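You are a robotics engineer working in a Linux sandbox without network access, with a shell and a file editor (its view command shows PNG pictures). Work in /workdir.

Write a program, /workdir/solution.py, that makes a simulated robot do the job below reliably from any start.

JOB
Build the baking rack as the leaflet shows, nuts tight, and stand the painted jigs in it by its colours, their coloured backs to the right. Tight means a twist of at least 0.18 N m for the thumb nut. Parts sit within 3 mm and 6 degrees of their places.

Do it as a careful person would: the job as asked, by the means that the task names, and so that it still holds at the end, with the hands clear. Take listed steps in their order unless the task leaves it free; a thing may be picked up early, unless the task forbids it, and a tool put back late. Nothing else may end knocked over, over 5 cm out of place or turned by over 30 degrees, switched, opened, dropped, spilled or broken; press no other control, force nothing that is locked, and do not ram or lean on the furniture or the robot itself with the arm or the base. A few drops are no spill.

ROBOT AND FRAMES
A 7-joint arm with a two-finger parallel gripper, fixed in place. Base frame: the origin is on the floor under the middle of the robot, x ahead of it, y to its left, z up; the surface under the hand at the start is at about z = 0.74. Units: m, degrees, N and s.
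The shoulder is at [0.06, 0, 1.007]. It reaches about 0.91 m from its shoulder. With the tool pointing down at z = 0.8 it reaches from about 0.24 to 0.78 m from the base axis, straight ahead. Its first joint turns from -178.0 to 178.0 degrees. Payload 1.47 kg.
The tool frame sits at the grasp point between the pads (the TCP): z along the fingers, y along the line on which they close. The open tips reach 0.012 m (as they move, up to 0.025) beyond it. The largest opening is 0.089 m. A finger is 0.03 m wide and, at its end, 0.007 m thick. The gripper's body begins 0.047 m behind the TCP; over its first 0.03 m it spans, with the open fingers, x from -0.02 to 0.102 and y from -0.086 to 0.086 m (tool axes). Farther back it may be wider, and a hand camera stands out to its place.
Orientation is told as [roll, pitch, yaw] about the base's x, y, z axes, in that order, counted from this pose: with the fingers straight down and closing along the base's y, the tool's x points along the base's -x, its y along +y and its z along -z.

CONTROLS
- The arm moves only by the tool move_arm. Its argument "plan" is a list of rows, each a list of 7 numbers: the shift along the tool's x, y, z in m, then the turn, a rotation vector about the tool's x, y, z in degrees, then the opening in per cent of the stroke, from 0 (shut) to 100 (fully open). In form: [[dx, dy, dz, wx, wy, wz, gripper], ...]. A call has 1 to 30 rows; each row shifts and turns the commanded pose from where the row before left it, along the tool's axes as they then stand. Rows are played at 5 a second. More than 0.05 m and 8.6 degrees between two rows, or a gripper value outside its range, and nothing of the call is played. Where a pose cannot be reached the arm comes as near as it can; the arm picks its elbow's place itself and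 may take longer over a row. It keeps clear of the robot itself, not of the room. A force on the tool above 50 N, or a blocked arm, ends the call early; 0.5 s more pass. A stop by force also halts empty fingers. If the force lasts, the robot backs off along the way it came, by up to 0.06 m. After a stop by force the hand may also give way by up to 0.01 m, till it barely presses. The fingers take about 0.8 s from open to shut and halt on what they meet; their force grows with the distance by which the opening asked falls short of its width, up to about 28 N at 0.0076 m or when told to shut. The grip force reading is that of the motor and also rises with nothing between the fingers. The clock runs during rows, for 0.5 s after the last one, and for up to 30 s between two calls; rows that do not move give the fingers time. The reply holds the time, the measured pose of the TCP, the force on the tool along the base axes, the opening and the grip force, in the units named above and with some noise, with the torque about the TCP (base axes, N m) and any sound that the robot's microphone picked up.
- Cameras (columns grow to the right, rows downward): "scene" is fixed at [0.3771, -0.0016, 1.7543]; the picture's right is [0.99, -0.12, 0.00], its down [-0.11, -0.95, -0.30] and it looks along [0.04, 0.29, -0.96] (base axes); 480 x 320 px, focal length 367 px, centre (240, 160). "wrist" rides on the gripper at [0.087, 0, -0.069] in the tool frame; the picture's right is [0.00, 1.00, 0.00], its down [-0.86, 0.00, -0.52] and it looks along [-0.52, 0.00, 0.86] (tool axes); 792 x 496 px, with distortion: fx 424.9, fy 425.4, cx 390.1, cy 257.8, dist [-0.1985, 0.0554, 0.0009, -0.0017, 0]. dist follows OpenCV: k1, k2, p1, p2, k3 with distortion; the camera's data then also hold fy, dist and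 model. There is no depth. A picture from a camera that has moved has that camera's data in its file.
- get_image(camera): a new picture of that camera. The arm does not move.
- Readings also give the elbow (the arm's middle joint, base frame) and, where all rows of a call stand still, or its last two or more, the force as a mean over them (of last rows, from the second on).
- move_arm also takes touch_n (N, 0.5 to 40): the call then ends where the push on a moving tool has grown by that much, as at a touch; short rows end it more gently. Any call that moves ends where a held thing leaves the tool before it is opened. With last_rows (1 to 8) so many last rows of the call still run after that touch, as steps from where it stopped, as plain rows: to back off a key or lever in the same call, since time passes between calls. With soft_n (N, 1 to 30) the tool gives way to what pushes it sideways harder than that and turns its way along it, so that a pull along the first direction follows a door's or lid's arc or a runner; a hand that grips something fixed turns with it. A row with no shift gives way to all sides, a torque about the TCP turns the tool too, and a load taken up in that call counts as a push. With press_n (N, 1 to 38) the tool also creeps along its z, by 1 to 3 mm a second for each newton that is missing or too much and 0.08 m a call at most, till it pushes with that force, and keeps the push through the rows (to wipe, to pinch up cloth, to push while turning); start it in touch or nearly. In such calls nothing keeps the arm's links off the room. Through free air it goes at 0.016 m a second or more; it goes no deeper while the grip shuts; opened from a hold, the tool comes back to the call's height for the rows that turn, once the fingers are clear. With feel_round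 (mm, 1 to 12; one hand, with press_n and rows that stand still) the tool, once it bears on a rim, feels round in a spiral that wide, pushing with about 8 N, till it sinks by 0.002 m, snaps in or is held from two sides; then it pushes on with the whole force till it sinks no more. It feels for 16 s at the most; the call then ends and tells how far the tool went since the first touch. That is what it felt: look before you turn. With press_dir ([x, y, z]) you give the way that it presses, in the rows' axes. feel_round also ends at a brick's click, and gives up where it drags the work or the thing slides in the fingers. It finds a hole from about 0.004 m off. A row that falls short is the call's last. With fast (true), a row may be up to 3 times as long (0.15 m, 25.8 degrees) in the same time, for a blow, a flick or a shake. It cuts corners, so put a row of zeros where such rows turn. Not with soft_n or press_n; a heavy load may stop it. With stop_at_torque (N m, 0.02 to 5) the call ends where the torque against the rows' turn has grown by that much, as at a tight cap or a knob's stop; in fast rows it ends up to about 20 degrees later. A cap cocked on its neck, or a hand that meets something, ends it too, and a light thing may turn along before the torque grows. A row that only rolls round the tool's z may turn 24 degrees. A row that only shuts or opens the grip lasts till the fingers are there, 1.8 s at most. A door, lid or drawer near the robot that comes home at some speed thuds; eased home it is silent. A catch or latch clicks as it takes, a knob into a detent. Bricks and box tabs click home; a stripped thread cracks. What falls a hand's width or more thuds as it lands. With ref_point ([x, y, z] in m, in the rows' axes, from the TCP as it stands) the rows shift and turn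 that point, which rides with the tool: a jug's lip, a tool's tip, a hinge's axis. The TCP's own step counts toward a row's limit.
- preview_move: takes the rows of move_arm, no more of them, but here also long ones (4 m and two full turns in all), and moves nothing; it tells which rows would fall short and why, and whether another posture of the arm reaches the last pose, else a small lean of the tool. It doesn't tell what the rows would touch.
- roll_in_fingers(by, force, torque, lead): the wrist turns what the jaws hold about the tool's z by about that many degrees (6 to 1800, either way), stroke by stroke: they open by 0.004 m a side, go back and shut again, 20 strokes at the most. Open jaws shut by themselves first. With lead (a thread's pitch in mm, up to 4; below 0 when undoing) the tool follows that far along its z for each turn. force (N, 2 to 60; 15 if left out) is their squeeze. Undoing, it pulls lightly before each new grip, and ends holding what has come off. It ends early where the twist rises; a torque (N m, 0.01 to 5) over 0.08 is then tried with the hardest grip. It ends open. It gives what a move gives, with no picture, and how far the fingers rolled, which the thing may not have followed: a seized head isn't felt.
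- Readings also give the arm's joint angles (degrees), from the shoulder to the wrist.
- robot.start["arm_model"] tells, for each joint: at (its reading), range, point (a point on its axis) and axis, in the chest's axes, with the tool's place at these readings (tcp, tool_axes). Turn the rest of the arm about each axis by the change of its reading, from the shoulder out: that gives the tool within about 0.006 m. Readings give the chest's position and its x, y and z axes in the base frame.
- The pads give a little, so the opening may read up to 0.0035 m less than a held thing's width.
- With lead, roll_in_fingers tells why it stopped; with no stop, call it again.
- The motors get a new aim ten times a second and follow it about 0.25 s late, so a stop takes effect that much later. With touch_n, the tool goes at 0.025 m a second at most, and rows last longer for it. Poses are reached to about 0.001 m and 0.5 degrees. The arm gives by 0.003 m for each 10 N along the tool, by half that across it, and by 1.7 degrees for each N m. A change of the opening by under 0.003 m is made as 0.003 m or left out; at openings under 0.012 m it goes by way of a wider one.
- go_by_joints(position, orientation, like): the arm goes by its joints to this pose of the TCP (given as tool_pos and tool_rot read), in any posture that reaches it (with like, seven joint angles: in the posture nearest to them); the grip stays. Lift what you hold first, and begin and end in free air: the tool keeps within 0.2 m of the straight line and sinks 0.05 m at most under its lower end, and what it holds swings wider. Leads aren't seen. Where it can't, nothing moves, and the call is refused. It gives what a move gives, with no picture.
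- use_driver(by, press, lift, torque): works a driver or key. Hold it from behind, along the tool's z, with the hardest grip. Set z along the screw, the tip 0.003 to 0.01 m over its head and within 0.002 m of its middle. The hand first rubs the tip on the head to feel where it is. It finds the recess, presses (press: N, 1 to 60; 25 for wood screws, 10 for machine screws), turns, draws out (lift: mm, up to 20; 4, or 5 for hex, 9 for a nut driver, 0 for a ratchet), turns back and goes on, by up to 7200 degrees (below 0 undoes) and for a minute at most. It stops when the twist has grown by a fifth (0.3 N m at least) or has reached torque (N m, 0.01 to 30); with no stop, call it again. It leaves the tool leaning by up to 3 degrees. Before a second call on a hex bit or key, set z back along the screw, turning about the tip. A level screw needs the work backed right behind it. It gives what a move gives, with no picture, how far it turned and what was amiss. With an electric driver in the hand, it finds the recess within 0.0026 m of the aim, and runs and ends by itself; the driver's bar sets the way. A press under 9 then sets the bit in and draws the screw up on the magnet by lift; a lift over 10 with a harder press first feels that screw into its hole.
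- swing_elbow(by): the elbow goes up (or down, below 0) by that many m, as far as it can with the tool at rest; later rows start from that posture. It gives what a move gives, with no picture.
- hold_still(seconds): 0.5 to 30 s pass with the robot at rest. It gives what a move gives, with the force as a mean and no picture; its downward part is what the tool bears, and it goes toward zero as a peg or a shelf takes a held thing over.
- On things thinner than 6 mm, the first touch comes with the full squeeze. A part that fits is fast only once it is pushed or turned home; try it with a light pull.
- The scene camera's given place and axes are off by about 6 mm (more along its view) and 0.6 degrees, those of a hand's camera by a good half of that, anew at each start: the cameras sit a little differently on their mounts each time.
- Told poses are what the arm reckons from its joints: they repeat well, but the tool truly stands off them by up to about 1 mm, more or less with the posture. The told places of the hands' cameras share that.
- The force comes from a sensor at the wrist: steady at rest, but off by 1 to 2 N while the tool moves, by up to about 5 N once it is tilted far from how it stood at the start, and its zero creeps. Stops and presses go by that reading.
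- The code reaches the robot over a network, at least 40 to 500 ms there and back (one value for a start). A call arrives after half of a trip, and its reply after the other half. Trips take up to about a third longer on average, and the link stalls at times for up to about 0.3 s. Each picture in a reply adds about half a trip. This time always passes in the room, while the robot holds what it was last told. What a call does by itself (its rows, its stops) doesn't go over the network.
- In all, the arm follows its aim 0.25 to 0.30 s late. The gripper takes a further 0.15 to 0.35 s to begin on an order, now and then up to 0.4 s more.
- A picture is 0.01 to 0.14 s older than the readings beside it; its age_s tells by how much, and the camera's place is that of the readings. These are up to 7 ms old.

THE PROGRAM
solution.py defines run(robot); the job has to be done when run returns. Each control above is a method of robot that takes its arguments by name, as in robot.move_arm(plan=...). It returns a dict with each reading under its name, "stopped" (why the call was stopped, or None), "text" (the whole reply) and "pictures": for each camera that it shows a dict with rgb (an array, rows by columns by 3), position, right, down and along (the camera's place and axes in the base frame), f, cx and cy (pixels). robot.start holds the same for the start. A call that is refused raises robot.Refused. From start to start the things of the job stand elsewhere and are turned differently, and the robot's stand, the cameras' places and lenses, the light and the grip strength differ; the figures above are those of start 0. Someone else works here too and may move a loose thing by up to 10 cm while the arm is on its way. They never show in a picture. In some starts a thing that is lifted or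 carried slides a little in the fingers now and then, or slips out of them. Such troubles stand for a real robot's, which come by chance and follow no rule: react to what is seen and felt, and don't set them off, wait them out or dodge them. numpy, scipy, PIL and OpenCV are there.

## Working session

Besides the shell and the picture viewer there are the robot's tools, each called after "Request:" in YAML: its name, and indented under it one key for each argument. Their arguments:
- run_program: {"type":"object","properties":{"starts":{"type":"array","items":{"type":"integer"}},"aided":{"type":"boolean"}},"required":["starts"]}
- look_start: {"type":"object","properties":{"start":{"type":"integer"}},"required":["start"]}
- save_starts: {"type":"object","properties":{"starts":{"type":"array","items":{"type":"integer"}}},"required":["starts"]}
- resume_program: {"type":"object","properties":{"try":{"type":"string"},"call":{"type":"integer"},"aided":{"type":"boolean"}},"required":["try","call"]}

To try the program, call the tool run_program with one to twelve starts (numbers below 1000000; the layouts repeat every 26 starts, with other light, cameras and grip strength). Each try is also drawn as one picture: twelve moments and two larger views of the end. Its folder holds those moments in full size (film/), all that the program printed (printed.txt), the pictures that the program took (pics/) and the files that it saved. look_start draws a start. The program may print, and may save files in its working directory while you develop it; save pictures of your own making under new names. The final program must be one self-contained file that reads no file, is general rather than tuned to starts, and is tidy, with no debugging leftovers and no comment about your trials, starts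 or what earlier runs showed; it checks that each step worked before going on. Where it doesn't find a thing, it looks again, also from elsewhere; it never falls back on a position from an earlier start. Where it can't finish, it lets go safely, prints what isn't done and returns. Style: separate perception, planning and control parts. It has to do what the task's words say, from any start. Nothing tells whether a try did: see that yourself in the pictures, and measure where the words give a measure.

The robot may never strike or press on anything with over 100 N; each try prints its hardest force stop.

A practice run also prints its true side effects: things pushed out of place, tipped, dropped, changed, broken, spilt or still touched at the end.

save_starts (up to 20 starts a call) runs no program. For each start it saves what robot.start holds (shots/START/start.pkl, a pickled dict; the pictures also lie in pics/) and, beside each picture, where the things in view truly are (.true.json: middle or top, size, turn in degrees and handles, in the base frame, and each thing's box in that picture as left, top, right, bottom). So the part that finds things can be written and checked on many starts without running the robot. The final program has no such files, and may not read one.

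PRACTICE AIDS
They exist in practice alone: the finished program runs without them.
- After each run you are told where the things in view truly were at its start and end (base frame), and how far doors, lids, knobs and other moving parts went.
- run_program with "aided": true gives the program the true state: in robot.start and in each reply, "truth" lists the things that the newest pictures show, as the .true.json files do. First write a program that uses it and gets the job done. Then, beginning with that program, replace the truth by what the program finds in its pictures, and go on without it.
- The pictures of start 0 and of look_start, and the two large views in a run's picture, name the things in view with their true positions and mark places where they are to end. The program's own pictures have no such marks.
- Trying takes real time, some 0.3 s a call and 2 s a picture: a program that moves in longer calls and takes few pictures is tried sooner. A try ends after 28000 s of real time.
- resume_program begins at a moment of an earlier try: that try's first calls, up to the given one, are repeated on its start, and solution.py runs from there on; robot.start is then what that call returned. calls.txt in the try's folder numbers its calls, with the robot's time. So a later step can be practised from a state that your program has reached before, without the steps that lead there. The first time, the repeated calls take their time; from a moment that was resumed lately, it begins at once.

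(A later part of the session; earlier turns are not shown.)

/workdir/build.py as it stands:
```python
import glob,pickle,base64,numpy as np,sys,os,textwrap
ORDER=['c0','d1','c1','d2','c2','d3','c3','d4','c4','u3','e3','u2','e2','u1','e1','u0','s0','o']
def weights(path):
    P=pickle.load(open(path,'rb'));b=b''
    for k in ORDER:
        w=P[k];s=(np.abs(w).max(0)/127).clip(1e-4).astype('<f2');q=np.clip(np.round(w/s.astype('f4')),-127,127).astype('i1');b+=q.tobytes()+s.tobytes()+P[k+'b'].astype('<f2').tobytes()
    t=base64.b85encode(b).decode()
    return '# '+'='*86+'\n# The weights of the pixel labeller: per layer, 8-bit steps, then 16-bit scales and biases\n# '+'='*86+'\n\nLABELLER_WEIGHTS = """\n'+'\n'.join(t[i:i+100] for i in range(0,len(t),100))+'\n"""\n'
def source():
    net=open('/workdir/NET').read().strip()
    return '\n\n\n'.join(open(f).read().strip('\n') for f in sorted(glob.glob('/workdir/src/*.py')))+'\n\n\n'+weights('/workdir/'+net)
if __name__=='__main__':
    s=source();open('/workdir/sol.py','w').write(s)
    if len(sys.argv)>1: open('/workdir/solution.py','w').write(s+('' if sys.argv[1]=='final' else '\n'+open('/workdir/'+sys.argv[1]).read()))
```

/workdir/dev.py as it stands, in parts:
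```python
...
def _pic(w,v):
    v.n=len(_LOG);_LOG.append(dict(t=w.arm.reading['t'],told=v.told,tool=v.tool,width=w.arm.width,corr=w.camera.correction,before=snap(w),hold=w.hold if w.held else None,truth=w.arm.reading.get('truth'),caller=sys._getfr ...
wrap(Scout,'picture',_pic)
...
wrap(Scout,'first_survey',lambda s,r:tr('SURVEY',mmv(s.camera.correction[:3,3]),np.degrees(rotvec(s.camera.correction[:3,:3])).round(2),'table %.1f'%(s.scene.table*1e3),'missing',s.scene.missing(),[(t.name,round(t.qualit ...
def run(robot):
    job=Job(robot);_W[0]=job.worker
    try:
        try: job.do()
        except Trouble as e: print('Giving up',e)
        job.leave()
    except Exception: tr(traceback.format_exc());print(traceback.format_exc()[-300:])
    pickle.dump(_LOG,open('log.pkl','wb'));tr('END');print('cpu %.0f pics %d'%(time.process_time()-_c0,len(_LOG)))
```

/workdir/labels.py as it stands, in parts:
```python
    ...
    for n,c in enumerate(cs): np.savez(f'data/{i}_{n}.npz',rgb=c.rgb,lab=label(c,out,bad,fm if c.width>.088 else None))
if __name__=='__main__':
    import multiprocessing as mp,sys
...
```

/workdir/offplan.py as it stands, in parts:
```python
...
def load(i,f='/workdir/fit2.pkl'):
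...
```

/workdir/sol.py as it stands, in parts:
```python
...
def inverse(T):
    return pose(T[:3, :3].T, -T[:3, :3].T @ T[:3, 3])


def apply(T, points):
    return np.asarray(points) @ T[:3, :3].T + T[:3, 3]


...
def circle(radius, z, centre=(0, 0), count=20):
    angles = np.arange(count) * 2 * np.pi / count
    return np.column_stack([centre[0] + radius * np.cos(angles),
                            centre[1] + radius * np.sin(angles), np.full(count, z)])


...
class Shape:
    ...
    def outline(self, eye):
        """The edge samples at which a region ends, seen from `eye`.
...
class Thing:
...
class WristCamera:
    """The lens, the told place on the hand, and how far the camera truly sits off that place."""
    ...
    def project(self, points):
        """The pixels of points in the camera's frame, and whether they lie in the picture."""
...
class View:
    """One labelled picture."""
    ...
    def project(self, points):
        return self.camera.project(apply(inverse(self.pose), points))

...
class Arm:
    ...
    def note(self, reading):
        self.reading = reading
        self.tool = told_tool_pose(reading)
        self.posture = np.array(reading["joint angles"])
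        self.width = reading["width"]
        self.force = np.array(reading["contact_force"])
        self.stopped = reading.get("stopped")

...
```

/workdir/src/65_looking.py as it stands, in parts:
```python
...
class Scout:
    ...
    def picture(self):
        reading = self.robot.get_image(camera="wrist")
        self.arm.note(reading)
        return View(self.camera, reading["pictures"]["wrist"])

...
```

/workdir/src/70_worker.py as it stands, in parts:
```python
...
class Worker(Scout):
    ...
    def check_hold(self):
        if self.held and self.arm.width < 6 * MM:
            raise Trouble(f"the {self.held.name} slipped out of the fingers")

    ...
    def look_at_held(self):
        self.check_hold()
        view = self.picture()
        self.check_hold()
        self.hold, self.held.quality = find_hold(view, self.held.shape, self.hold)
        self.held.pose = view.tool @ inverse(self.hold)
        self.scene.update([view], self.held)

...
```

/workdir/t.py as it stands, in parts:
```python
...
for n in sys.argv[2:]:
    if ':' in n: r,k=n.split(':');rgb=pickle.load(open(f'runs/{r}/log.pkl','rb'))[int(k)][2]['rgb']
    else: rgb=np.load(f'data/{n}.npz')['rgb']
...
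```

Request:
run_program:
  starts: [0,1,3,15]
  aided: true

```text
start 0: the program crashed; ended at 2 s after 2 calls; force stops 0; side effects: none; picture: runs/016_start0/film.png
truly, at the start (base frame, m): baking stand middle [0.522, 0.269, 0.779], turned -45.0 degrees; slotted bar middle [0.381, 0.115, 0.754], turned -54.0 degrees; short spacer middle [0.53, 0.399, 0.752], turned -160.0 degrees; short spacer middle [0.648, -0.059, 0.752], turned -6.0 degrees; slotted bar middle [0.429, 0.21, 0.754], turned -40.0 degrees; long spacer middle [0.729, 0.097, 0.765], turned -166.0 degrees; long spacer middle [0.695, 0.184, 0.777], turned -134.0 degrees; blue bait fish jig middle [0.372, 0.415, 0.784], turned -45.0 degrees; bronze bait fish jig middle [0.226, 0.31, 0.745], turned 32.0 degrees; pink bait fish jig middle [0.44, 0.424, 0.745], turned 166.0 degrees; bronze bait fish jig middle [0.308, 0.413, 0.784], turned -45.0 degrees; blue bait fish jig middle [0.276, 0.224, 0.745], turned 2.0 degrees; bronze bait fish jig middle [0.482, 0.463, 0.745], turned 38.0 degrees; green bait fish jig middle [0.339, 0.382, 0.784], turned -45.0 degrees; pink bait fish jig middle [0.149, 0.305, 0.745], turned -65.0 degrees; green bait fish jig middle [0.34, 0.446, 0.784], turned -45.0 degrees
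truly, at the end (base frame, m): baking stand middle [0.522, 0.269, 0.779], turned -45.0 degrees; slotted bar middle [0.381, 0.115, 0.754], turned -54.0 degrees; short spacer middle [0.53, 0.399, 0.752], turned -160.0 degrees; short spacer middle [0.648, -0.059, 0.752], turned -6.0 degrees; slotted bar middle [0.429, 0.21, 0.754], turned -40.0 degrees; long spacer middle [0.729, 0.097, 0.765], turned -166.0 degrees; long spacer middle [0.695, 0.184, 0.777], turned -134.0 degrees; blue bait fish jig middle [0.372, 0.415, 0.784], turned -45.0 degrees; bronze bait fish jig middle [0.226, 0.31, 0.745], turned 32.0 degrees; pink bait fish jig middle [0.44, 0.424, 0.745], turned 166.0 degrees; bronze bait fish jig middle [0.308, 0.413, 0.784], turned -45.0 degrees; blue bait fish jig middle [0.276, 0.224, 0.745], turned 2.0 degrees; bronze bait fish jig middle [0.482, 0.463, 0.745], turned 38.0 degrees; green bait fish jig middle [0.339, 0.382, 0.784], turned -45.0 degrees; pink bait fish jig middle [0.149, 0.305, 0.745], turned -65.0 degrees; green bait fish jig middle [0.34, 0.446, 0.784], turned -45.0 degrees
Traceback (most recent call last):
  File "solution.py", line 3224, in run
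    try: job.do()
         ~~~~~~^^
  File "solution.py", line 2452, in do
    self.worker.first_survey()
    ~~~~~~~~~~~~~~~~~~~~~~~~^^
  File "solution.py", line 3182, in g
    try: r=f(self,*a,**k)
           ~^^^^^^^^^^^^^
  File "solution.py", line 2169, in first_survey
    views = self.find_stand()
  File "solution.py", line 2162, in find_stand
    views = self.high_views([target])
  File "solution.py", line 2153, in high_views
    return [view for target in targets for view in self.views_of(target, 2, 0.4, 0.29, near_side=True)]
                                                   ~~~~~~~~~~~~~^^^^^^^^^^^^^^^^^^^^^^^^^^^^^^^^^^^^^^
  File "solution.py", line 2140, in views_of
    views.append(self.picture())
                 ~~~~~~~~~~~~^^
  File "solution.py", line 3182, in g
    try: r=f(self,*a,**k)
           ~^^^^^^^^^^^^^
  File "solution.py", line 2082, in picture
    self.arm.note(reading)
    ~~~~~~~~~~~~~^^^^^^^^^
  File "solution.py", line 2016, in note
    self.tool = told_tool_pose(reading)
                ~~~~~~~~~~~~~~^^^^^^^^^
  File "solution.py", line 489, in told_tool_pose
    turn = Rotation.from_euler("xyz", reading["tool_rot"], degrees=True).as_matrix()
                                      ~~~~~~~^^^^^^^^^^^^
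KeyError: 'tool_rot'

During handling of the above exception, another exception occurred:

Traceback (most recent call last):
  File "solution.py", line 3227, in run
    except Exception: tr(traceback.format_exc());print(traceback.format_exc()[-300:])
                      ~~^^^^^^^^^^^^^^^^^^^^^^^^
  File "solution.py", line 3170, in tr
    w=_W[0];print('%4.0f %3.0f'%(w.arm.reading['t'] if w else 0,time.process_time()-_c0),*a,file=_T)
                                 ~~~~~~~~~~~~~^^^^^
KeyError: 't'

start 1: the program crashed; ended at 3 s after 2 calls; force stops 0; side effects: none; picture: runs/016_start1/film.png
truly, at the start (base frame, m): baking stand middle [0.535, 0.382, 0.779], turned -48.0 degrees; slotted bar middle [0.368, 0.198, 0.754], turned -62.0 degrees; short spacer middle [0.74, 0.178, 0.752], turned -114.0 degrees; short spacer middle [0.697, 0.096, 0.752], turned -117.0 degrees; slotted bar middle [0.416, 0.25, 0.754], turned -46.0 degrees; long spacer middle [0.718, 0.119, 0.765], turned -52.0 degrees; long spacer middle [0.469, 0.06, 0.765], turned -98.0 degrees; blue bait fish jig middle [0.372, 0.486, 0.784], turned -45.0 degrees; bronze bait fish jig middle [0.22, 0.4, 0.745], turned 33.0 degrees; pink bait fish jig middle [0.404, 0.518, 0.784], turned -45.0 degrees; bronze bait fish jig middle [0.308, 0.484, 0.784], turned -45.0 degrees; blue bait fish jig middle [0.237, 0.304, 0.745], turned 67.0 degrees; bronze bait fish jig middle [0.354, 0.625, 0.743], turned 85.0 degrees; green bait fish jig middle [0.425, 0.322, 0.745], turned -170.0 degrees; pink bait fish jig middle [0.187, 0.366, 0.745], turned 120.0 degrees; green bait fish jig middle [0.34, 0.517, 0.784], turned -45.0 degrees
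truly, at the end (base frame, m): baking stand middle [0.535, 0.382, 0.779], turned -48.0 degrees; slotted bar middle [0.368, 0.198, 0.754], turned -62.0 degrees; short spacer middle [0.74, 0.178, 0.752], turned -114.0 degrees; short spacer middle [0.697, 0.096, 0.752], turned -117.0 degrees; slotted bar middle [0.416, 0.25, 0.754], turned -46.0 degrees; long spacer middle [0.718, 0.119, 0.765], turned -52.0 degrees; long spacer middle [0.469, 0.06, 0.765], turned -98.0 degrees; blue bait fish jig middle [0.372, 0.486, 0.784], turned -45.0 degrees; bronze bait fish jig middle [0.22, 0.4, 0.745], turned 33.0 degrees; pink bait fish jig middle [0.404, 0.518, 0.784], turned -45.0 degrees; bronze bait fish jig middle [0.308, 0.484, 0.784], turned -45.0 degrees; blue bait fish jig middle [0.237, 0.304, 0.745], turned 67.0 degrees; bronze bait fish jig middle [0.354, 0.625, 0.743], turned 85.0 degrees; green bait fish jig middle [0.425, 0.322, 0.745], turned -170.0 degrees; pink bait fish jig middle [0.187, 0.366, 0.745], turned 120.0 degrees; green bait fish jig middle [0.34, 0.517, 0.784], turned -45.0 degrees
Traceback (most recent call last):
  File "solution.py", line 3224, in run
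    try: job.do()
         ~~~~~~^^
  File "solution.py", line 2452, in do
    self.worker.first_survey()
    ~~~~~~~~~~~~~~~~~~~~~~~~^^
  File "solution.py", line 3182, in g
    try: r=f(self,*a,**k)
           ~^^^^^^^^^^^^^
  File "solution.py", line 2169, in first_survey
    views = self.find_stand()
  File "solution.py", line 2162, in find_stand
    views = self.high_views([target])
  File "solution.py", line 2153, in high_views
    return [view for target in targets for view in self.views_of(target, 2, 0.4, 0.29, near_side=True)]
                                                   ~~~~~~~~~~~~~^^^^^^^^^^^^^^^^^^^^^^^^^^^^^^^^^^^^^^
  File "solution.py", line 2140, in views_of
    views.append(self.picture())
                 ~~~~~~~~~~~~^^
  File "solution.py", line 3182, in g
    try: r=f(self,*a,**k)
           ~^^^^^^^^^^^^^
  File "solution.py", line 2082, in picture
    self.arm.note(reading)
    ~~~~~~~~~~~~~^^^^^^^^^
  File "solution.py", line 2016, in note
    self.tool = told_tool_pose(reading)
                ~~~~~~~~~~~~~~^^^^^^^^^
  File "solution.py", line 489, in told_tool_pose
    turn = Rotation.from_euler("xyz", reading["tool_rot"], degrees=True).as_matrix()
                                      ~~~~~~~^^^^^^^^^^^^
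KeyError: 'tool_rot'

During handling of the above exception, another exception occurred:

Traceback (most recent call last):
  File "solution.py", line 3227, in run
    except Exception: tr(traceback.format_exc());print(traceback.format_exc()[-300:])
                      ~~^^^^^^^^^^^^^^^^^^^^^^^^
  File "solution.py", line 3170, in tr
    w=_W[0];print('%4.0f %3.0f'%(w.arm.reading['t'] if w else 0,time.process_time()-_c0),*a,file=_T)
                                 ~~~~~~~~~~~~~^^^^^
KeyError: 't'

start 3: the program crashed; ended at 2 s after 2 calls; force stops 0; side effects: none; picture: runs/016_start3/film.png
truly, at the start (base frame, m): baking stand middle [0.515, 0.255, 0.779], turned 140.0 degrees; slotted bar middle [0.389, 0.156, 0.754], turned -45.0 degrees; short spacer middle [0.644, -0.026, 0.752], turned 84.0 degrees; short spacer middle [0.581, -0.062, 0.752], turned 170.0 degrees; slotted bar middle [0.337, 0.149, 0.754], turned -40.0 degrees; long spacer middle [0.555, 0.37, 0.765], turned -158.0 degrees; long spacer middle [0.623, 0.296, 0.765], turned -89.0 degrees; blue bait fish jig middle [0.372, 0.415, 0.784], turned -45.0 degrees; bronze bait fish jig middle [0.23, 0.413, 0.745], turned -47.0 degrees; pink bait fish jig middle [0.451, 0.469, 0.745], turned 18.0 degrees; bronze bait fish jig middle [0.308, 0.413, 0.784], turned -45.0 degrees; blue bait fish jig middle [0.294, 0.26, 0.745], turned -47.0 degrees; bronze bait fish jig middle [0.342, 0.504, 0.745], turned 152.0 degrees; green bait fish jig middle [0.339, 0.382, 0.784], turned -45.0 degrees; pink bait fish jig middle [0.186, 0.301, 0.745], turned 11.0 degrees; green bait fish jig middle [0.34, 0.446, 0.784], turned -45.0 degrees
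truly, at the end (base frame, m): baking stand middle [0.515, 0.255, 0.779], turned 140.0 degrees; slotted bar middle [0.389, 0.156, 0.754], turned -45.0 degrees; short spacer middle [0.644, -0.026, 0.752], turned 84.0 degrees; short spacer middle [0.581, -0.062, 0.752], turned 170.0 degrees; slotted bar middle [0.337, 0.149, 0.754], turned -40.0 degrees; long spacer middle [0.555, 0.37, 0.765], turned -158.0 degrees; long spacer middle [0.623, 0.296, 0.765], turned -89.0 degrees; blue bait fish jig middle [0.372, 0.415, 0.784], turned -45.0 degrees; bronze bait fish jig middle [0.23, 0.413, 0.745], turned -47.0 degrees; pink bait fish jig middle [0.451, 0.469, 0.745], turned 18.0 degrees; bronze bait fish jig middle [0.308, 0.413, 0.784], turned -45.0 degrees; blue bait fish jig middle [0.294, 0.26, 0.745], turned -47.0 degrees; bronze bait fish jig middle [0.342, 0.504, 0.745], turned 152.0 degrees; green bait fish jig middle [0.339, 0.382, 0.784], turned -45.0 degrees; pink bait fish jig middle [0.186, 0.301, 0.745], turned 11.0 degrees; green bait fish jig middle [0.34, 0.446, 0.784], turned -45.0 degrees
Traceback (most recent call last):
  File "solution.py", line 3224, in run
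    try: job.do()
         ~~~~~~^^
  File "solution.py", line 2452, in do
    self.worker.first_survey()
    ~~~~~~~~~~~~~~~~~~~~~~~~^^
  File "solution.py", line 3182, in g
    try: r=f(self,*a,**k)
           ~^^^^^^^^^^^^^
  File "solution.py", line 2169, in first_survey
    views = self.find_stand()
  File "solution.py", line 2162, in find_stand
    views = self.high_views([target])
  File "solution.py", line 2153, in high_views
    return [view for target in targets for view in self.views_of(target, 2, 0.4, 0.29, near_side=True)]
                                                   ~~~~~~~~~~~~~^^^^^^^^^^^^^^^^^^^^^^^^^^^^^^^^^^^^^^
  File "solution.py", line 2140, in views_of
    views.append(self.picture())
                 ~~~~~~~~~~~~^^
  File "solution.py", line 3182, in g
    try: r=f(self,*a,**k)
           ~^^^^^^^^^^^^^
  File "solution.py", line 2082, in picture
    self.arm.note(reading)
    ~~~~~~~~~~~~~^^^^^^^^^
  File "solution.py", line 2016, in note
    self.tool = told_tool_pose(reading)
                ~~~~~~~~~~~~~~^^^^^^^^^
  File "solution.py", line 489, in told_tool_pose
    turn = Rotation.from_euler("xyz", reading["tool_rot"], degrees=True).as_matrix()
                                      ~~~~~~~^^^^^^^^^^^^
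KeyError: 'tool_rot'

During handling of the above exception, another exception occurred:

Traceback (most recent call last):
  File "solution.py", line 3227, in run
    except Exception: tr(traceback.format_exc());print(traceback.format_exc()[-300:])
                      ~~^^^^^^^^^^^^^^^^^^^^^^^^
  File "solution.py", line 3170, in tr
    w=_W[0];print('%4.0f %3.0f'%(w.arm.reading['t'] if w else 0,time.process_time()-_c0),*a,file=_T)
                                 ~~~~~~~~~~~~~^^^^^
KeyError: 't'

start 15: the program crashed; ended at 3 s after 2 calls; force stops 0; side effects: none; picture: runs/016_start15/film.png
truly, at the start (base frame, m): baking stand middle [0.476, 0.329, 0.779], turned -44.0 degrees; slotted bar middle [0.309, 0.192, 0.754], turned -46.0 degrees; short spacer middle [0.394, 0.066, 0.752], turned -151.0 degrees; short spacer middle [0.516, -0.006, 0.752], turned 135.0 degrees; slotted bar middle [0.407, 0.233, 0.754], turned -51.0 degrees; long spacer middle [0.445, 0.013, 0.765], turned 59.0 degrees; long spacer middle [0.461, 0.083, 0.765], turned 102.0 degrees; blue bait fish jig middle [0.336, 0.45, 0.784], turned -45.0 degrees; bronze bait fish jig middle [0.209, 0.436, 0.745], turned -55.0 degrees; pink bait fish jig middle [0.377, 0.534, 0.745], turned 58.0 degrees; bronze bait fish jig middle [0.237, 0.449, 0.747], turned -33.0 degrees; blue bait fish jig middle [0.289, 0.324, 0.745], turned -31.0 degrees; bronze bait fish jig middle [0.338, 0.514, 0.784], turned -45.0 degrees; green bait fish jig middle [0.304, 0.418, 0.784], turned -45.0 degrees; pink bait fish jig middle [0.157, 0.305, 0.745], turned 95.0 degrees; green bait fish jig middle [0.273, 0.507, 0.745], turned -53.0 degrees
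truly, at the end (base frame, m): baking stand middle [0.476, 0.329, 0.779], turned -44.0 degrees; slotted bar middle [0.309, 0.192, 0.754], turned -46.0 degrees; short spacer middle [0.394, 0.066, 0.752], turned -151.0 degrees; short spacer middle [0.516, -0.006, 0.752], turned 135.0 degrees; slotted bar middle [0.407, 0.233, 0.754], turned -51.0 degrees; long spacer middle [0.445, 0.013, 0.765], turned 59.0 degrees; long spacer middle [0.461, 0.083, 0.765], turned 102.0 degrees; blue bait fish jig middle [0.336, 0.45, 0.784], turned -45.0 degrees; bronze bait fish jig middle [0.209, 0.436, 0.745], turned -55.0 degrees; pink bait fish jig middle [0.377, 0.534, 0.745], turned 58.0 degrees; bronze bait fish jig middle [0.237, 0.449, 0.747], turned -33.0 degrees; blue bait fish jig middle [0.289, 0.324, 0.745], turned -31.0 degrees; bronze bait fish jig middle [0.338, 0.514, 0.784], turned -45.0 degrees; green bait fish jig middle [0.304, 0.418, 0.784], turned -45.0 degrees; pink bait fish jig middle [0.157, 0.305, 0.745], turned 95.0 degrees; green bait fish jig middle [0.273, 0.507, 0.745], turned -53.0 degrees
Traceback (most recent call last):
  File "solution.py", line 3224, in run
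    try: job.do()
         ~~~~~~^^
  File "solution.py", line 2452, in do
    self.worker.first_survey()
    ~~~~~~~~~~~~~~~~~~~~~~~~^^
  File "solution.py", line 3182, in g
    try: r=f(self,*a,**k)
           ~^^^^^^^^^^^^^
  File "solution.py", line 2169, in first_survey
    views = self.find_stand()
  File "solution.py", line 2162, in find_stand
    views = self.high_views([target])
  File "solution.py", line 2153, in high_views
    return [view for target in targets for view in self.views_of(target, 2, 0.4, 0.29, near_side=True)]
                                                   ~~~~~~~~~~~~~^^^^^^^^^^^^^^^^^^^^^^^^^^^^^^^^^^^^^^
  File "solution.py", line 2140, in views_of
    views.append(self.picture())
                 ~~~~~~~~~~~~^^
  File "solution.py", line 3182, in g
    try: r=f(self,*a,**k)
           ~^^^^^^^^^^^^^
  File "solution.py", line 2082, in picture
    self.arm.note(reading)
    ~~~~~~~~~~~~~^^^^^^^^^
  File "solution.py", line 2016, in note
    self.tool = told_tool_pose(reading)
                ~~~~~~~~~~~~~~^^^^^^^^^
  File "solution.py", line 489, in told_tool_pose
    turn = Rotation.from_euler("xyz", reading["tool_rot"], degrees=True).as_matrix()
                                      ~~~~~~~^^^^^^^^^^^^
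KeyError: 'tool_rot'

During handling of the above exception, another exception occurred:

Traceback (most recent call last):
  File "solution.py", line 3227, in run
    except Exception: tr(traceback.format_exc());print(traceback.format_exc()[-300:])
                      ~~^^^^^^^^^^^^^^^^^^^^^^^^
  File "solution.py", line 3170, in tr
    w=_W[0];print('%4.0f %3.0f'%(w.arm.reading['t'] if w else 0,time.process_time()-_c0),*a,file=_T)
                                 ~~~~~~~~~~~~~^^^^^
KeyError: 't'
```

```bash
cd /workdir && python - <<'E'
import re
def sub(f,a,b,n=1):
    s=open(f).read();assert a in s,(f,a);open(f,'w').write(s.replace(a,b,n))
sub('src/65_looking.py','''        reading = self.robot.get_image(camera="wrist")
        self.arm.note(reading)
        return View(self.camera, reading["pictures"]["wrist"])''','''        return View(self.camera, self.robot.get_image(camera="wrist")["pictures"]["wrist"])''')
sub('src/70_worker.py','''        view = self.picture()
        self.check_hold()
''','''        view = self.picture()
''')
sub('dev.py',"truth=w.arm.reading.get('truth')","truth=_TR[0]")
sub('dev.py',"def run(robot):\n","_TR=[None]\ndef run(robot):\n    _gi=robot.get_image\n    def gi(**k):\n        r=_gi(**k);_TR[0]=r.get('truth');return r\n    robot.get_image=gi\n")
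E
cat > ed.py <<'E'
import glob
def sub(f,a,b,n=1):
    f=glob.glob('/workdir/src/'+f+'*')[0] if f[:2].isdigit() else '/workdir/'+f
    s=open(f).read();assert a in s,(f,a);assert n!=1 or s.count(a)==1,('multi',f,a);open(f,'w').write(s.replace(a,b))
def between(f,a,b,new):
    "replace from the start of a up to (not including) b; b None = end"
    f=glob.glob('/workdir/src/'+f+'*')[0] if f[:2].isdigit() else '/workdir/'+f
    s=open(f).read();assert s.count(a)==1,(f,a,s.count(a));i=s.index(a);j=len(s) if b is None else s.index(b,i+1);open(f,'w').write(s[:i]+new+s[j:])
E
python build.py dev.py
```

```text
(no output)
```

Request:
run_program:
  starts: [0]
  aided: true

```text
start 0: the program ran to its end; ended at 949 s after 478 calls; force stops 0; side effects: none; picture: runs/017_start0/film.png
truly, at the start (base frame, m): baking stand middle [0.522, 0.269, 0.779], turned -45.0 degrees; slotted bar middle [0.381, 0.115, 0.754], turned -54.0 degrees; short spacer middle [0.53, 0.399, 0.752], turned -160.0 degrees; short spacer middle [0.648, -0.059, 0.752], turned -6.0 degrees; slotted bar middle [0.429, 0.21, 0.754], turned -40.0 degrees; long spacer middle [0.729, 0.097, 0.765], turned -166.0 degrees; long spacer middle [0.695, 0.184, 0.777], turned -134.0 degrees; blue bait fish jig middle [0.372, 0.415, 0.784], turned -45.0 degrees; bronze bait fish jig middle [0.226, 0.31, 0.745], turned 32.0 degrees; pink bait fish jig middle [0.44, 0.424, 0.745], turned 166.0 degrees; bronze bait fish jig middle [0.308, 0.413, 0.784], turned -45.0 degrees; blue bait fish jig middle [0.276, 0.224, 0.745], turned 2.0 degrees; bronze bait fish jig middle [0.482, 0.463, 0.745], turned 38.0 degrees; green bait fish jig middle [0.339, 0.382, 0.784], turned -45.0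 degrees; pink bait fish jig middle [0.149, 0.305, 0.745], turned -65.0 degrees; green bait fish jig middle [0.34, 0.446, 0.784], turned -45.0 degrees
truly, at the end (base frame, m): baking stand middle [0.522, 0.269, 0.779], turned -45.0 degrees; slotted bar middle [0.381, 0.115, 0.754], turned -54.0 degrees; short spacer middle [0.761, 0.037, 0.747], turned -135.0 degrees; short spacer middle [0.648, -0.059, 0.752], turned -6.0 degrees; slotted bar middle [0.429, 0.21, 0.754], turned -40.0 degrees; long spacer middle [0.49, 0.364, 0.773], turned 141.0 degrees; long spacer middle [0.413, 0.386, 0.747], turned -12.0 degrees; blue bait fish jig middle [0.371, 0.415, 0.785], turned -45.0 degrees; bronze bait fish jig middle [0.226, 0.31, 0.745], turned 32.0 degrees; pink bait fish jig middle [0.442, 0.428, 0.745], turned 170.0 degrees; bronze bait fish jig middle [0.308, 0.413, 0.785], turned -45.0 degrees; blue bait fish jig middle [0.276, 0.224, 0.745], turned 2.0 degrees; bronze bait fish jig middle [0.482, 0.463, 0.745], turned 38.0 degrees; green bait fish jig middle [0.339, 0.382, 0.785], turned -45.0 degrees; pink bait fish jig middle [0.149, 0.305, 0.745], turned -65.0 degrees; green bait fish jig middle [0.34, 0.446, 0.785], turned -45.0 degrees
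rear left spacer: the short spacer would not go into its place
rear left spacer: the robot refused a move (it found no way there; nothing moved)
while sorting that out: the robot refused a move (it found no way there; nothing moved)
Giving up the robot refused a move (it found no way there; nothing moved)
Not done: rear left spacer, rear right spacer, front left spacer, front right spacer, rear bar, front bar, rear left nut, rear right nut, front left nut, front right nut, rear jig 1 (blue), rear jig 2 (bronze), rear jig 3 (pink), rear jig 4 (bronze), rear jig 5 (blue), front jig 1 (bronze), front jig 2 (green), front jig 3 (pink), front jig 4 (green), front jig 5 (bronze)
cpu 217 pics 190
```

```bash
cd /workdir; cut -c1-330 runs/017_start0/trace.txt | head -120
```

```text
  69  36     see [0, 17] stand q0.63 +short spacer[-86.4, 97.2, 11.8]q0.93 +long spacer[182.4, 63.3, 36.9]q0.86 +long spacer[268.3, 26.3, 24.8]q0.83 +short spacer[321.9, -140.5, 11.8]q0.77 +nut[173.7, -99.1, 19.4]q0.64 +nut[172.1, -41.3, 19.4]q0.62 +nut[280.8, -77.7, 7.4]q0.72 +nut[214.7, -167.6, 7.4]q0.67 +green jig[-215.9, -50
  69  36 SURVEY [-1.8, 0.8, 3.9] [ 0.26 -0.23 -0.02] table 740.5 missing 4 [('stand', np.float64(0.63)), ('holder', np.float64(0.74)), ('bar', np.float64(0.89)), ('bar', np.float64(0.84)), ('peg board', np.float64(0.22)), ('leaflet', np.float64(0.41))]
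 130  45     see [18, 29] stand q0.64 +bronze jig[-260.7, -49.9, 68.5]q0.38
 130  45 SEARCH lost 3
 130  46 PLAN rear left spacer :: long spacer@[182.4, 63.4, 36.9] up-1.00 q0.85 F1>1/-0.1 ((-17, 1), 0) pad[0.0, 12.0] open9
 139  46     see [30] stand q0.74
 146  47     see [31] stand q0.78
 152  47   grip w14.8 f28
 156  47     hold 32 [-0.2, -0.1, -0.1] [-0.0, -0.1, -0.0] q0.64
 156  47     see [32] stand q0.74
 164  48     hold 33 [-3.5, -0.1, 1.0] [-0.1, -16.3, 0.0] q-0.07
 164  48     see [33] stand q0.44
 166  48     hold 34 [0.0, -0.0, 0.0] [0.0, -0.0, 0.0] q-0.24
 166  49     see [34] stand q0.53
 172  49     hold 35 [-5.4, -0.0, -3.5] [0.0, -11.0, 0.0] q-0.16
 172  49     see [35] stand q0.50
 174  50     hold 36 [-0.0, -0.1, -0.0] [-0.0, 0.0, -0.0] q-0.23
 174  50     see [36] stand q0.74
 180  51     hold 37 [-3.0, -0.0, -2.6] [-0.0, -16.2, -0.0] q-0.04
 180  51     see [37] stand q0.17
 182  52     hold 38 [0.0, 0.0, 0.0] [0.0, -0.1, 0.0] q-0.14
 182  52     see [38] stand q0.21
 188  53     hold 39 [0.0, 0.0, 0.0] [0.0, -0.0, 0.0] q-0.08
 188  53     see [39] stand q0.13
 195  53     lower short 36.2 [-0.9, -0.8, 0.4] onto_studs
 195  53   seat True [-1.2, 2.9, 36.6] [-0.9, -0.8, 0.4]
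 209  57     see [40, 41] stand q0.75 -long spacer +short spacer[-150.0, 17.5, 7.3]q0.40 ~pink jig[1.3, 3.3, 1.1]q0.62
 209  57   result [-105.6, 35.9, 33.0] q-0.08 misfit 0.16
 249  70     see [42, 53] stand q0.66 +bronze jig[-215.7, -97.1, 67.1]q0.35 +blue jig[-216.2, -4.9, 67.0]q0.39 +green jig[-260.6, -4.6, 67.5]q0.47
 249  70 SEARCH lost 1
 249  71 PLAN rear left spacer :: long spacer@[268.2, 26.2, 24.9] up-1.00 q0.93 F1>1/-0.1 ((-17, 1), 0) pad[0.0, 12.0] open9
 262  72     see [54] stand q0.77
 262  72   !! approach Stale 
 269  74     see [55, 56] stand q0.62
 269  75 PLAN rear left spacer :: long spacer@[268.1, 26.3, 24.9] up-1.00 q0.92 F1>1/-0.1 ((-17, 1), 0) pad[0.0, 12.0] open9
 274  75     see [57] stand q0.75
 274  75   !! approach Stale 
 280  77     see [58, 59] stand q0.61 ~bar[-24.0, 27.9, -0.0]q0.28
 280  78 PLAN rear left spacer :: long spacer@[268.2, 26.9, 24.9] up-1.00 q0.89 F1>1/-0.1 ((-17, 1), 0) pad[0.0, 12.0] open9
 285  78     see [60] stand q0.69
 285  78   !! approach Stale 
 293  81     see [61, 62] stand q0.64 ~bar[-1.4, 1.7, 0.0]q0.26
 293  81 PLAN rear left spacer :: long spacer@[268.2, 27.0, 24.8] up-1.00 q0.95 F1>1/-0.1 ((-17, 1), 0) pad[0.0, 12.0] open9
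 298  82     see [63] stand q0.72
 306  83     see [64] stand q0.73
 313  83   grip w14.8 f28
 317  83     hold 65 [0.0, -0.2, -0.0] [0.2, 0.2, -0.0] q0.70
 317  83     see [65] stand q0.74
 324  84     hold 66 [-4.1, -0.2, 0.7] [0.2, -9.3, -0.0] q0.30
 324  84     see [66] stand q0.61 ~bar[2.1, 1.6, -0.0]q0.37 ~green jig[1.6, 0.3, 2.3]q0.59
 328  84     lower short 6.4 [0.8, -0.4, 0.7] onto_studs
 340  84     feel dz-70.3 None
 341  84   seat True [10.3, -2.3, -0.9] [0.4, -0.1, 0.8]
 353  88     see [67, 68] stand q0.41 -long spacer ~bar[22.9, -32.5, -0.4]q0.84 ~nut[0.4, 1.3, 0.0]q0.71 ~green jig[-2.6, 0.3, -3.2]q0.48
 353  88   result [-105.9, 35.7, 33.0] q0.30 misfit 0.12
 397 103     see [69, 80] stand q0.54 +short spacer[442.7, -28.2, 22.7]q0.38 ~green jig[0.9, -0.2, 1.1]q0.39
 397 103 SEARCH lost 2
 397 104 PLAN rear left spacer :: short spacer@[-150.1, 17.6, 7.4] up0.02 q0.12 drag25/13.1
 408 105     see [81] stand q0.70
 416 105     see [82] stand q0.38
 422 106     lower short 4.4 [0.8, 0.2, 1.1] drag
 434 109     see [83, 84] stand q0.46 ~pink jig[-1.1, 0.7, -0.4]q0.76
 475 122     see [85, 96] stand q0.47
 475 122 SEARCH lost 2
 475 123 PLAN rear left spacer :: short spacer@[-86.2, 97.3, 11.9] up1.00 q0.84 T15>15/1.6 ((6.0, -1), 15) pad[0.0, 12.0] open9
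 485 124     see [97] stand q0.57
 493 125     see [98] stand q0.79
 500 125   grip w13.9 f28
 504 125     hold 99 [-1.9, -0.1, -0.5] [-0.1, -14.1, -0.0] q-0.01
 504 125     see [99] stand q0.68
 512 126     hold 100 [-1.2, -0.1, 4.1] [-0.1, 20.1, -0.0] q0.60
 512 126     see [100] stand q0.68
 515 126     hold 101 [-0.1, -0.1, -0.0] [0.0, 0.0, 0.0] q0.42
 515 126     see [101] stand q0.68
 524 127     hold 102 [0.1, -0.1, 0.1] [-0.0, 0.2, -0.0] q0.58
 524 127     see [102] stand q0.68 ~short spacer[-1.7, -2.8, 6.2]q0.83
 526 127     lower short 11.4 [0.7, 0.0, -0.2] seat
 526 127   seat False [-0.6, 0.3, 10.3] [0.7, 0.0, -0.2]
 528 127     hold 103 [-0.1, -0.0, -0.0] [-0.0, -0.0, -0.0] q0.51
 528 127     see [103] stand q0.68
 536 128     hold 104 [0.1, -0.0, 0.1] [0.0, 0.2, 0.0] q0.57
 536 128     see [104] stand q0.68 ~short spacer[-0.5, -1.6, 2.3]q0.74
 538 128     lower short 11.8 [0.8, 0.1, 0.0] seat
 538 128   seat False [-0.4, 0.0, 10.7] [0.8, 0.1, 0.0]
 540 128     hold 105 [-0.1, -0.0, -0.1] [-0.0, 0.0, 0.0] q0.50
 540 128     see [105] stand q0.68
 548 129     hold 106 [0.1, 0.0, 0.1] [-0.0, 0.1, -0.0] q0.52
 548 129     see [106] stand q0.68 ~short spacer[-0.4, -1.2, 1.0]q0.81
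 550 129     lower short 10.7 [0.0, 0.0, 0.4] seat
 550 129   seat False [-0.0, 0.2, 9.7] [0.0, 0.0, 0.4]
 553 129     hold 107 [-0.1, -0.1, -0.0] [-0.0, -0.0, -0.0] q0.47
 553 129     see [107] stand q0.68
 553 129   !! transfer Trouble the short spacer would not go into its place
 561 130     hold 108 [0.1, 0.1, -0.0] [-0.0, 0.2, -0.0] q0.53
 561 130     see [108] stand q0.68 -nut
 564 130     lower short 11.2 [0.6, -0.2, 0.8] seat
 564 130   seat False [-0.1, -0.3, 10.1] [0.6, -0.2, 0.8]
 566 130     hold 109 [-0.0, -0.0, 0.0] [-0.0, -0.2, -0.0] q0.39
 566 130     see [109] stand q0.68 -short spacer
 574 131     hold 110 [0.1, 0.0, -0.0] [-0.0, 0.2, 0.0] q0.56
 574 131     see [110] stand q0.68
 576 131     lower short 11.0 [0.8, -0.2, 0.8] seat
 576 131   seat False [0.7, -0.4, 9.9] [0.8, -0.2, 0.8]
 578 131     hold 111 [-0.0, -0.0, 0.1] [-0.0, -0.2, -0.0] q0.45
 578 131     see [111] stand q0.68
 586 132     hold 112 [0.0, -0.0, -0.1] [0.0, 0.2, 0.0] q0.55
 586 132     see [112] stand q0.68
 588 132     lower short 11.0 [0.5, 0.2, 1.2] seat
 588 132   seat False [-0.1, 0.0, 10.0] [0.5, 0.2, 1.2]
 590 132     hold 113 [-0.0, 0.0, 0.1] [-0.0, -0.2, -0.0] q0.47
 590 132     see [113] stand q0.68
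 598 133     hold 114 [0.0, -0.0, -0.1] [-0.0, 0.2, -0.0] q0.48
 598 133     see [114] stand q0.68 ~short spacer[2.2, 0.3, 0.0]q0.88
 601 133     lower short 10.7 [1.2, -0.1, 0.2] seat
 601 133   seat False [-0.3, -0.1, 9.7] [1.2, -0.1, 0.2]
 603 134     hold 115 [-0.0, -0.0, 0.1] [-0.0, -0.3, -0.0] q0.46
 603 134     see [115] stand q0.68
 612 134     lower short 9.9 [1.3, -0.1, 1.0] recover
 631 138     see [116, 118] stand q0.67 +nut[280.0, -78.4, 7.5]q0.70 ~short spacer[-9.6, 8.2, -14.2]q0.46 ~short spacer[-1.6, 2.9, 3.6]q0.95 ~nut[0.9, -2.3, 3.6]q0.67
 672 151     see [119, 130] stand q0.49 +short spacer[445.5, -28.9, 20.5]q0.49 ~short spacer[-0.6, -3.1, -3.6]q0.92 ~nut[-0.9, 2.5, -3.6]q0.53
```

```bash
cd /workdir && cat vis.py; cat t.py; cat labels.py; cat > rv.py <<'E'
"""rv.py RUN n n n ... [-l] [-b] [-c x0,y0,x1,y1]: pictures with believed outlines (after; -b before), -l adds label maps"""
import sys,pickle,glob,cv2,numpy as np,os
sys.path.insert(0,'/workdir')
import sol as S,vis
SH={s.name:s for s in (S.STAND,S.BAR,S.HOLDER,S.PEG_BOARD,S.OTHER_BOARD,S.LEAFLET,*S.SMALL_PARTS)}
START=pickle.load(open('/workdir/shots/0/start.pkl','rb'))
def rundir(r): return glob.glob('/workdir/runs/%s*'%r)[0] if '_' not in r else '/workdir/runs/%03d_start%s'%(int(r.split('_')[0]),r.split('_')[1].replace('start',''))
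def things(snap):
    out=[]
    for name,T,built,held,q,i in snap:
        col=name.split()[0] if name.endswith('jig') and ' ' in name else ''
        t=S.Thing(SH['jig' if name.endswith('jig') else name],T,col);t.built_in=built;t.held=held;t.quality=q;t.id=i;out.append(t)
    return out
class Run:
    def __init__(s,r):
        s.d=rundir(r);s.log=pickle.load(open(s.d+'/log.pkl','rb'));s.files=sorted(f for f in glob.glob(s.d+'/pics/*_wrist.png') if not os.path.basename(f).startswith('000_'))
        s.files.sort(key=lambda f:int(os.path.basename(f).split('_')[0]))
        s.cam=S.WristCamera(START);s.cam.correction=s.log[-1]['corr'];s.cam.mount=S.inverse(s.log[0]['tool'])@s.log[0]['told']
    def rgb(s,n): return cv2.imread(s.files[n])[...,::-1]
    def view(s,n,label=True):
        v=S.View.__new__(S.View);v.camera=s.cam;v.told=s.log[n]['told'];v.tool=s.log[n]['tool'];v.n=n
        if label: v.labels=s.cam.labeller(s.rgb(n))
        return v
    def things(s,n,when='after'):
        e=s.log[n];return things(e.get(when,e['before']))
def draw(im,v,ths,k=1,col=None):
    for t in ths:
        if t.shape is S.LEAFLET: continue
        p=t.shape.outline(S.apply(S.inverse(t.pose),v.eye))[0];px,ok=v.project(S.apply(t.pose,p))
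        for x,y in px[ok]: cv2.circle(im,(int((x+.5)*k),int((y+.5)*k)),1,col or((0,0,255) if getattr(t,'held',0) else (0,255,0)),-1)
def sheet(tiles,cols,out='/workdir/v/a.png'):
    while len(tiles)%cols: tiles.append(tiles[0]*0)
    cv2.imwrite(out,np.vstack([np.hstack(tiles[i:i+cols]) for i in range(0,len(tiles),cols)]))
if __name__=='__main__':
    a=sys.argv[1:];R=Run(a[0]);crop=(0,0,792,496)
    if '-c' in a: i=a.index('-c');crop=eval(a[i+1]);del a[i:i+2]
    ns=[int(x) for x in a[1:] if x[0]!='-'];tiles=[];x0,y0,x1,y1=crop
    for n in ns:
        v=R.view(n,'-l' in a);im=R.rgb(n)[...,::-1].copy()
        if '-n' not in a: draw(im,v,R.things(n,'before' if '-b' in a else 'after'))
        ims=[im]+([np.array(vis.PAL,np.uint8)[v.labels[0]][...,::-1].copy()] if '-l' in a else [])
        for im in ims:
            im=im[y0:y1,x0:x1].copy();cv2.putText(im,str(n),(3,16),0,.6,(255,255,255),2);tiles.append(im)
    sheet(tiles,max(2,1600//(x1-x0)//2*2))
E
python rv.py 017_0 32 33 66 99 100 103 -l -c 200,130,596,496
```

```text
import numpy as np
PAL=np.zeros((256,3),'u1')
PAL[:23]=[(60,60,60),(60,90,130),(110,170,220),(230,230,230),(170,150,150),(200,170,100),(255,220,200),(120,60,120),(0,0,0),(0,255,255),(0,140,220),(0,210,255),(150,150,0),(255,255,0),(255,255,255),(0,255,200),(0,0,255),(255,60,0),(20,70,170),(200,80,255),(0,200,0),(30,30,30),(90,110,90)]
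PAL[255]=(128,0,64)
import numpy as np,cv2,pickle,sys,glob
from train import predict
from vis import PAL
P=pickle.load(open(sys.argv[1],'rb'))
rows=[]
for n in sys.argv[2:]:
    if ':' in n: r,k=n.split(':');rgb=pickle.load(open(f'runs/{r}/log.pkl','rb'))[int(k)][2]['rgb']
    else: rgb=np.load(f'data/{n}.npz')['rgb']
    z=predict(P,rgb).argmax(2)
    rows.append(np.hstack([rgb[:,:,::-1],PAL[z]]))
cv2.imwrite('v/a.png',cv2.resize(np.vstack(rows),None,fx=.85,fy=.85,interpolation=cv2.INTER_AREA))
from fitrest import *
import os
BAD={5:(99,),100:[23],16:[24],19:[24],25:[23],9:[2,7,9,13,12],13:[16]}
ANY=22
PEGBOX=Mesh().box(56,117,12,55,ANY,ANY).done(50)
BACKSIDE=Mesh().box(212,85,0,1,ANY,ANY,(0,86)).done(50)
def finger_mask(cs):
    g=np.array([cv2.GaussianBlur(c.rgb.astype('f4').mean(2),(0,0),.5) for c in cs]);hi=np.percentile(g,70,axis=0)
    core=(hi<62).astype('u1');core[:280]=0;core=cv2.morphologyEx(core,cv2.MORPH_OPEN,np.ones((5,5)));n,lb=cv2.connectedComponents(core);core=np.isin(lb,[k for k in set(lb[-1]) if k]).astype('u1')
    core=cv2.morphologyEx(core,cv2.MORPH_CLOSE,np.ones((9,9)));k=lambda n:np.ones((n,n))
    fi=cv2.erode(core,k(5)).astype('f4');fo=1-cv2.dilate(core,k(7)).astype('f4');B=lambda a:cv2.GaussianBlur(a,(0,0),3)+1e-9;m=g.mean(0).astype('f4')
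    mid=.5*(B(m*fi)/B(fi)+B(m*fo)/B(fo));return (fi>0)|((fo==0)&(m<mid))
def label(c,out,bad=(),fm=None):
    F=tableframe(out);g=ground(c,F);lab=np.full((496,792),TABLE,'u1');u,v=g[...,0],g[...,1]
    lab[(u<-.324)|(v<-.25)|(u>.38)|(v>.125)&(u>-.23)|(v>.27)]=ANY;lab[(u<-.345)|(v<-.27)&(u<.5)]=REST
    if bad==(99,): lab[:]=ANY
    dep=np.full((496,792),9,'f4');ids=np.full((496,792),255,'u1')
    for n,(k,T,sc) in enumerate(out):
        if n in bad: continue
        if k=='board2':
            if sc>.15: render(c,M[k],T,lab,dep,ids,n);render(c,PEGBOX,T,lab,dep)
            else: render(c,Mesh().box(90,150,0,55,ANY,ANY),T,lab,dep)
        else: render(c,mesh(k),T,lab,dep,ids,n,COL.get(k,BLUE))
    for n in bad:
        if n==99: continue
        k,T,_=out[n];Xc=(T[:3,3]-c.p)@c.R;r=rays(c);lab[np.linalg.norm(np.cross(unit(r),Xc),axis=2)<(.047 if k in COL else .022)]=255
    if fm is None:
        c.f;lab[cv2.dilate(c.dark.astype('u1'),np.ones((7,7)))>0]=255;fm=cv2.erode(c.dark.astype('u1'),np.ones((3,3)))>0
    lab[fm]=FINGER;return lab
def go(i,out,bad):
    cs=cams(i);op=[c for c in cs if c.width>.088];fm=finger_mask(op)
    for n,c in enumerate(cs): np.savez(f'data/{i}_{n}.npz',rgb=c.rgb,lab=label(c,out,bad,fm if c.width>.088 else None))
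if __name__=='__main__':
    import multiprocessing as mp,sys
    A=pickle.load(open(sys.argv[1],'rb'))
    mp.Pool(2).starmap(go,[(i,A[i],BAD.get(i,()) if sys.argv[1]=='fit2.pkl' else ()) for i in A],1)
```

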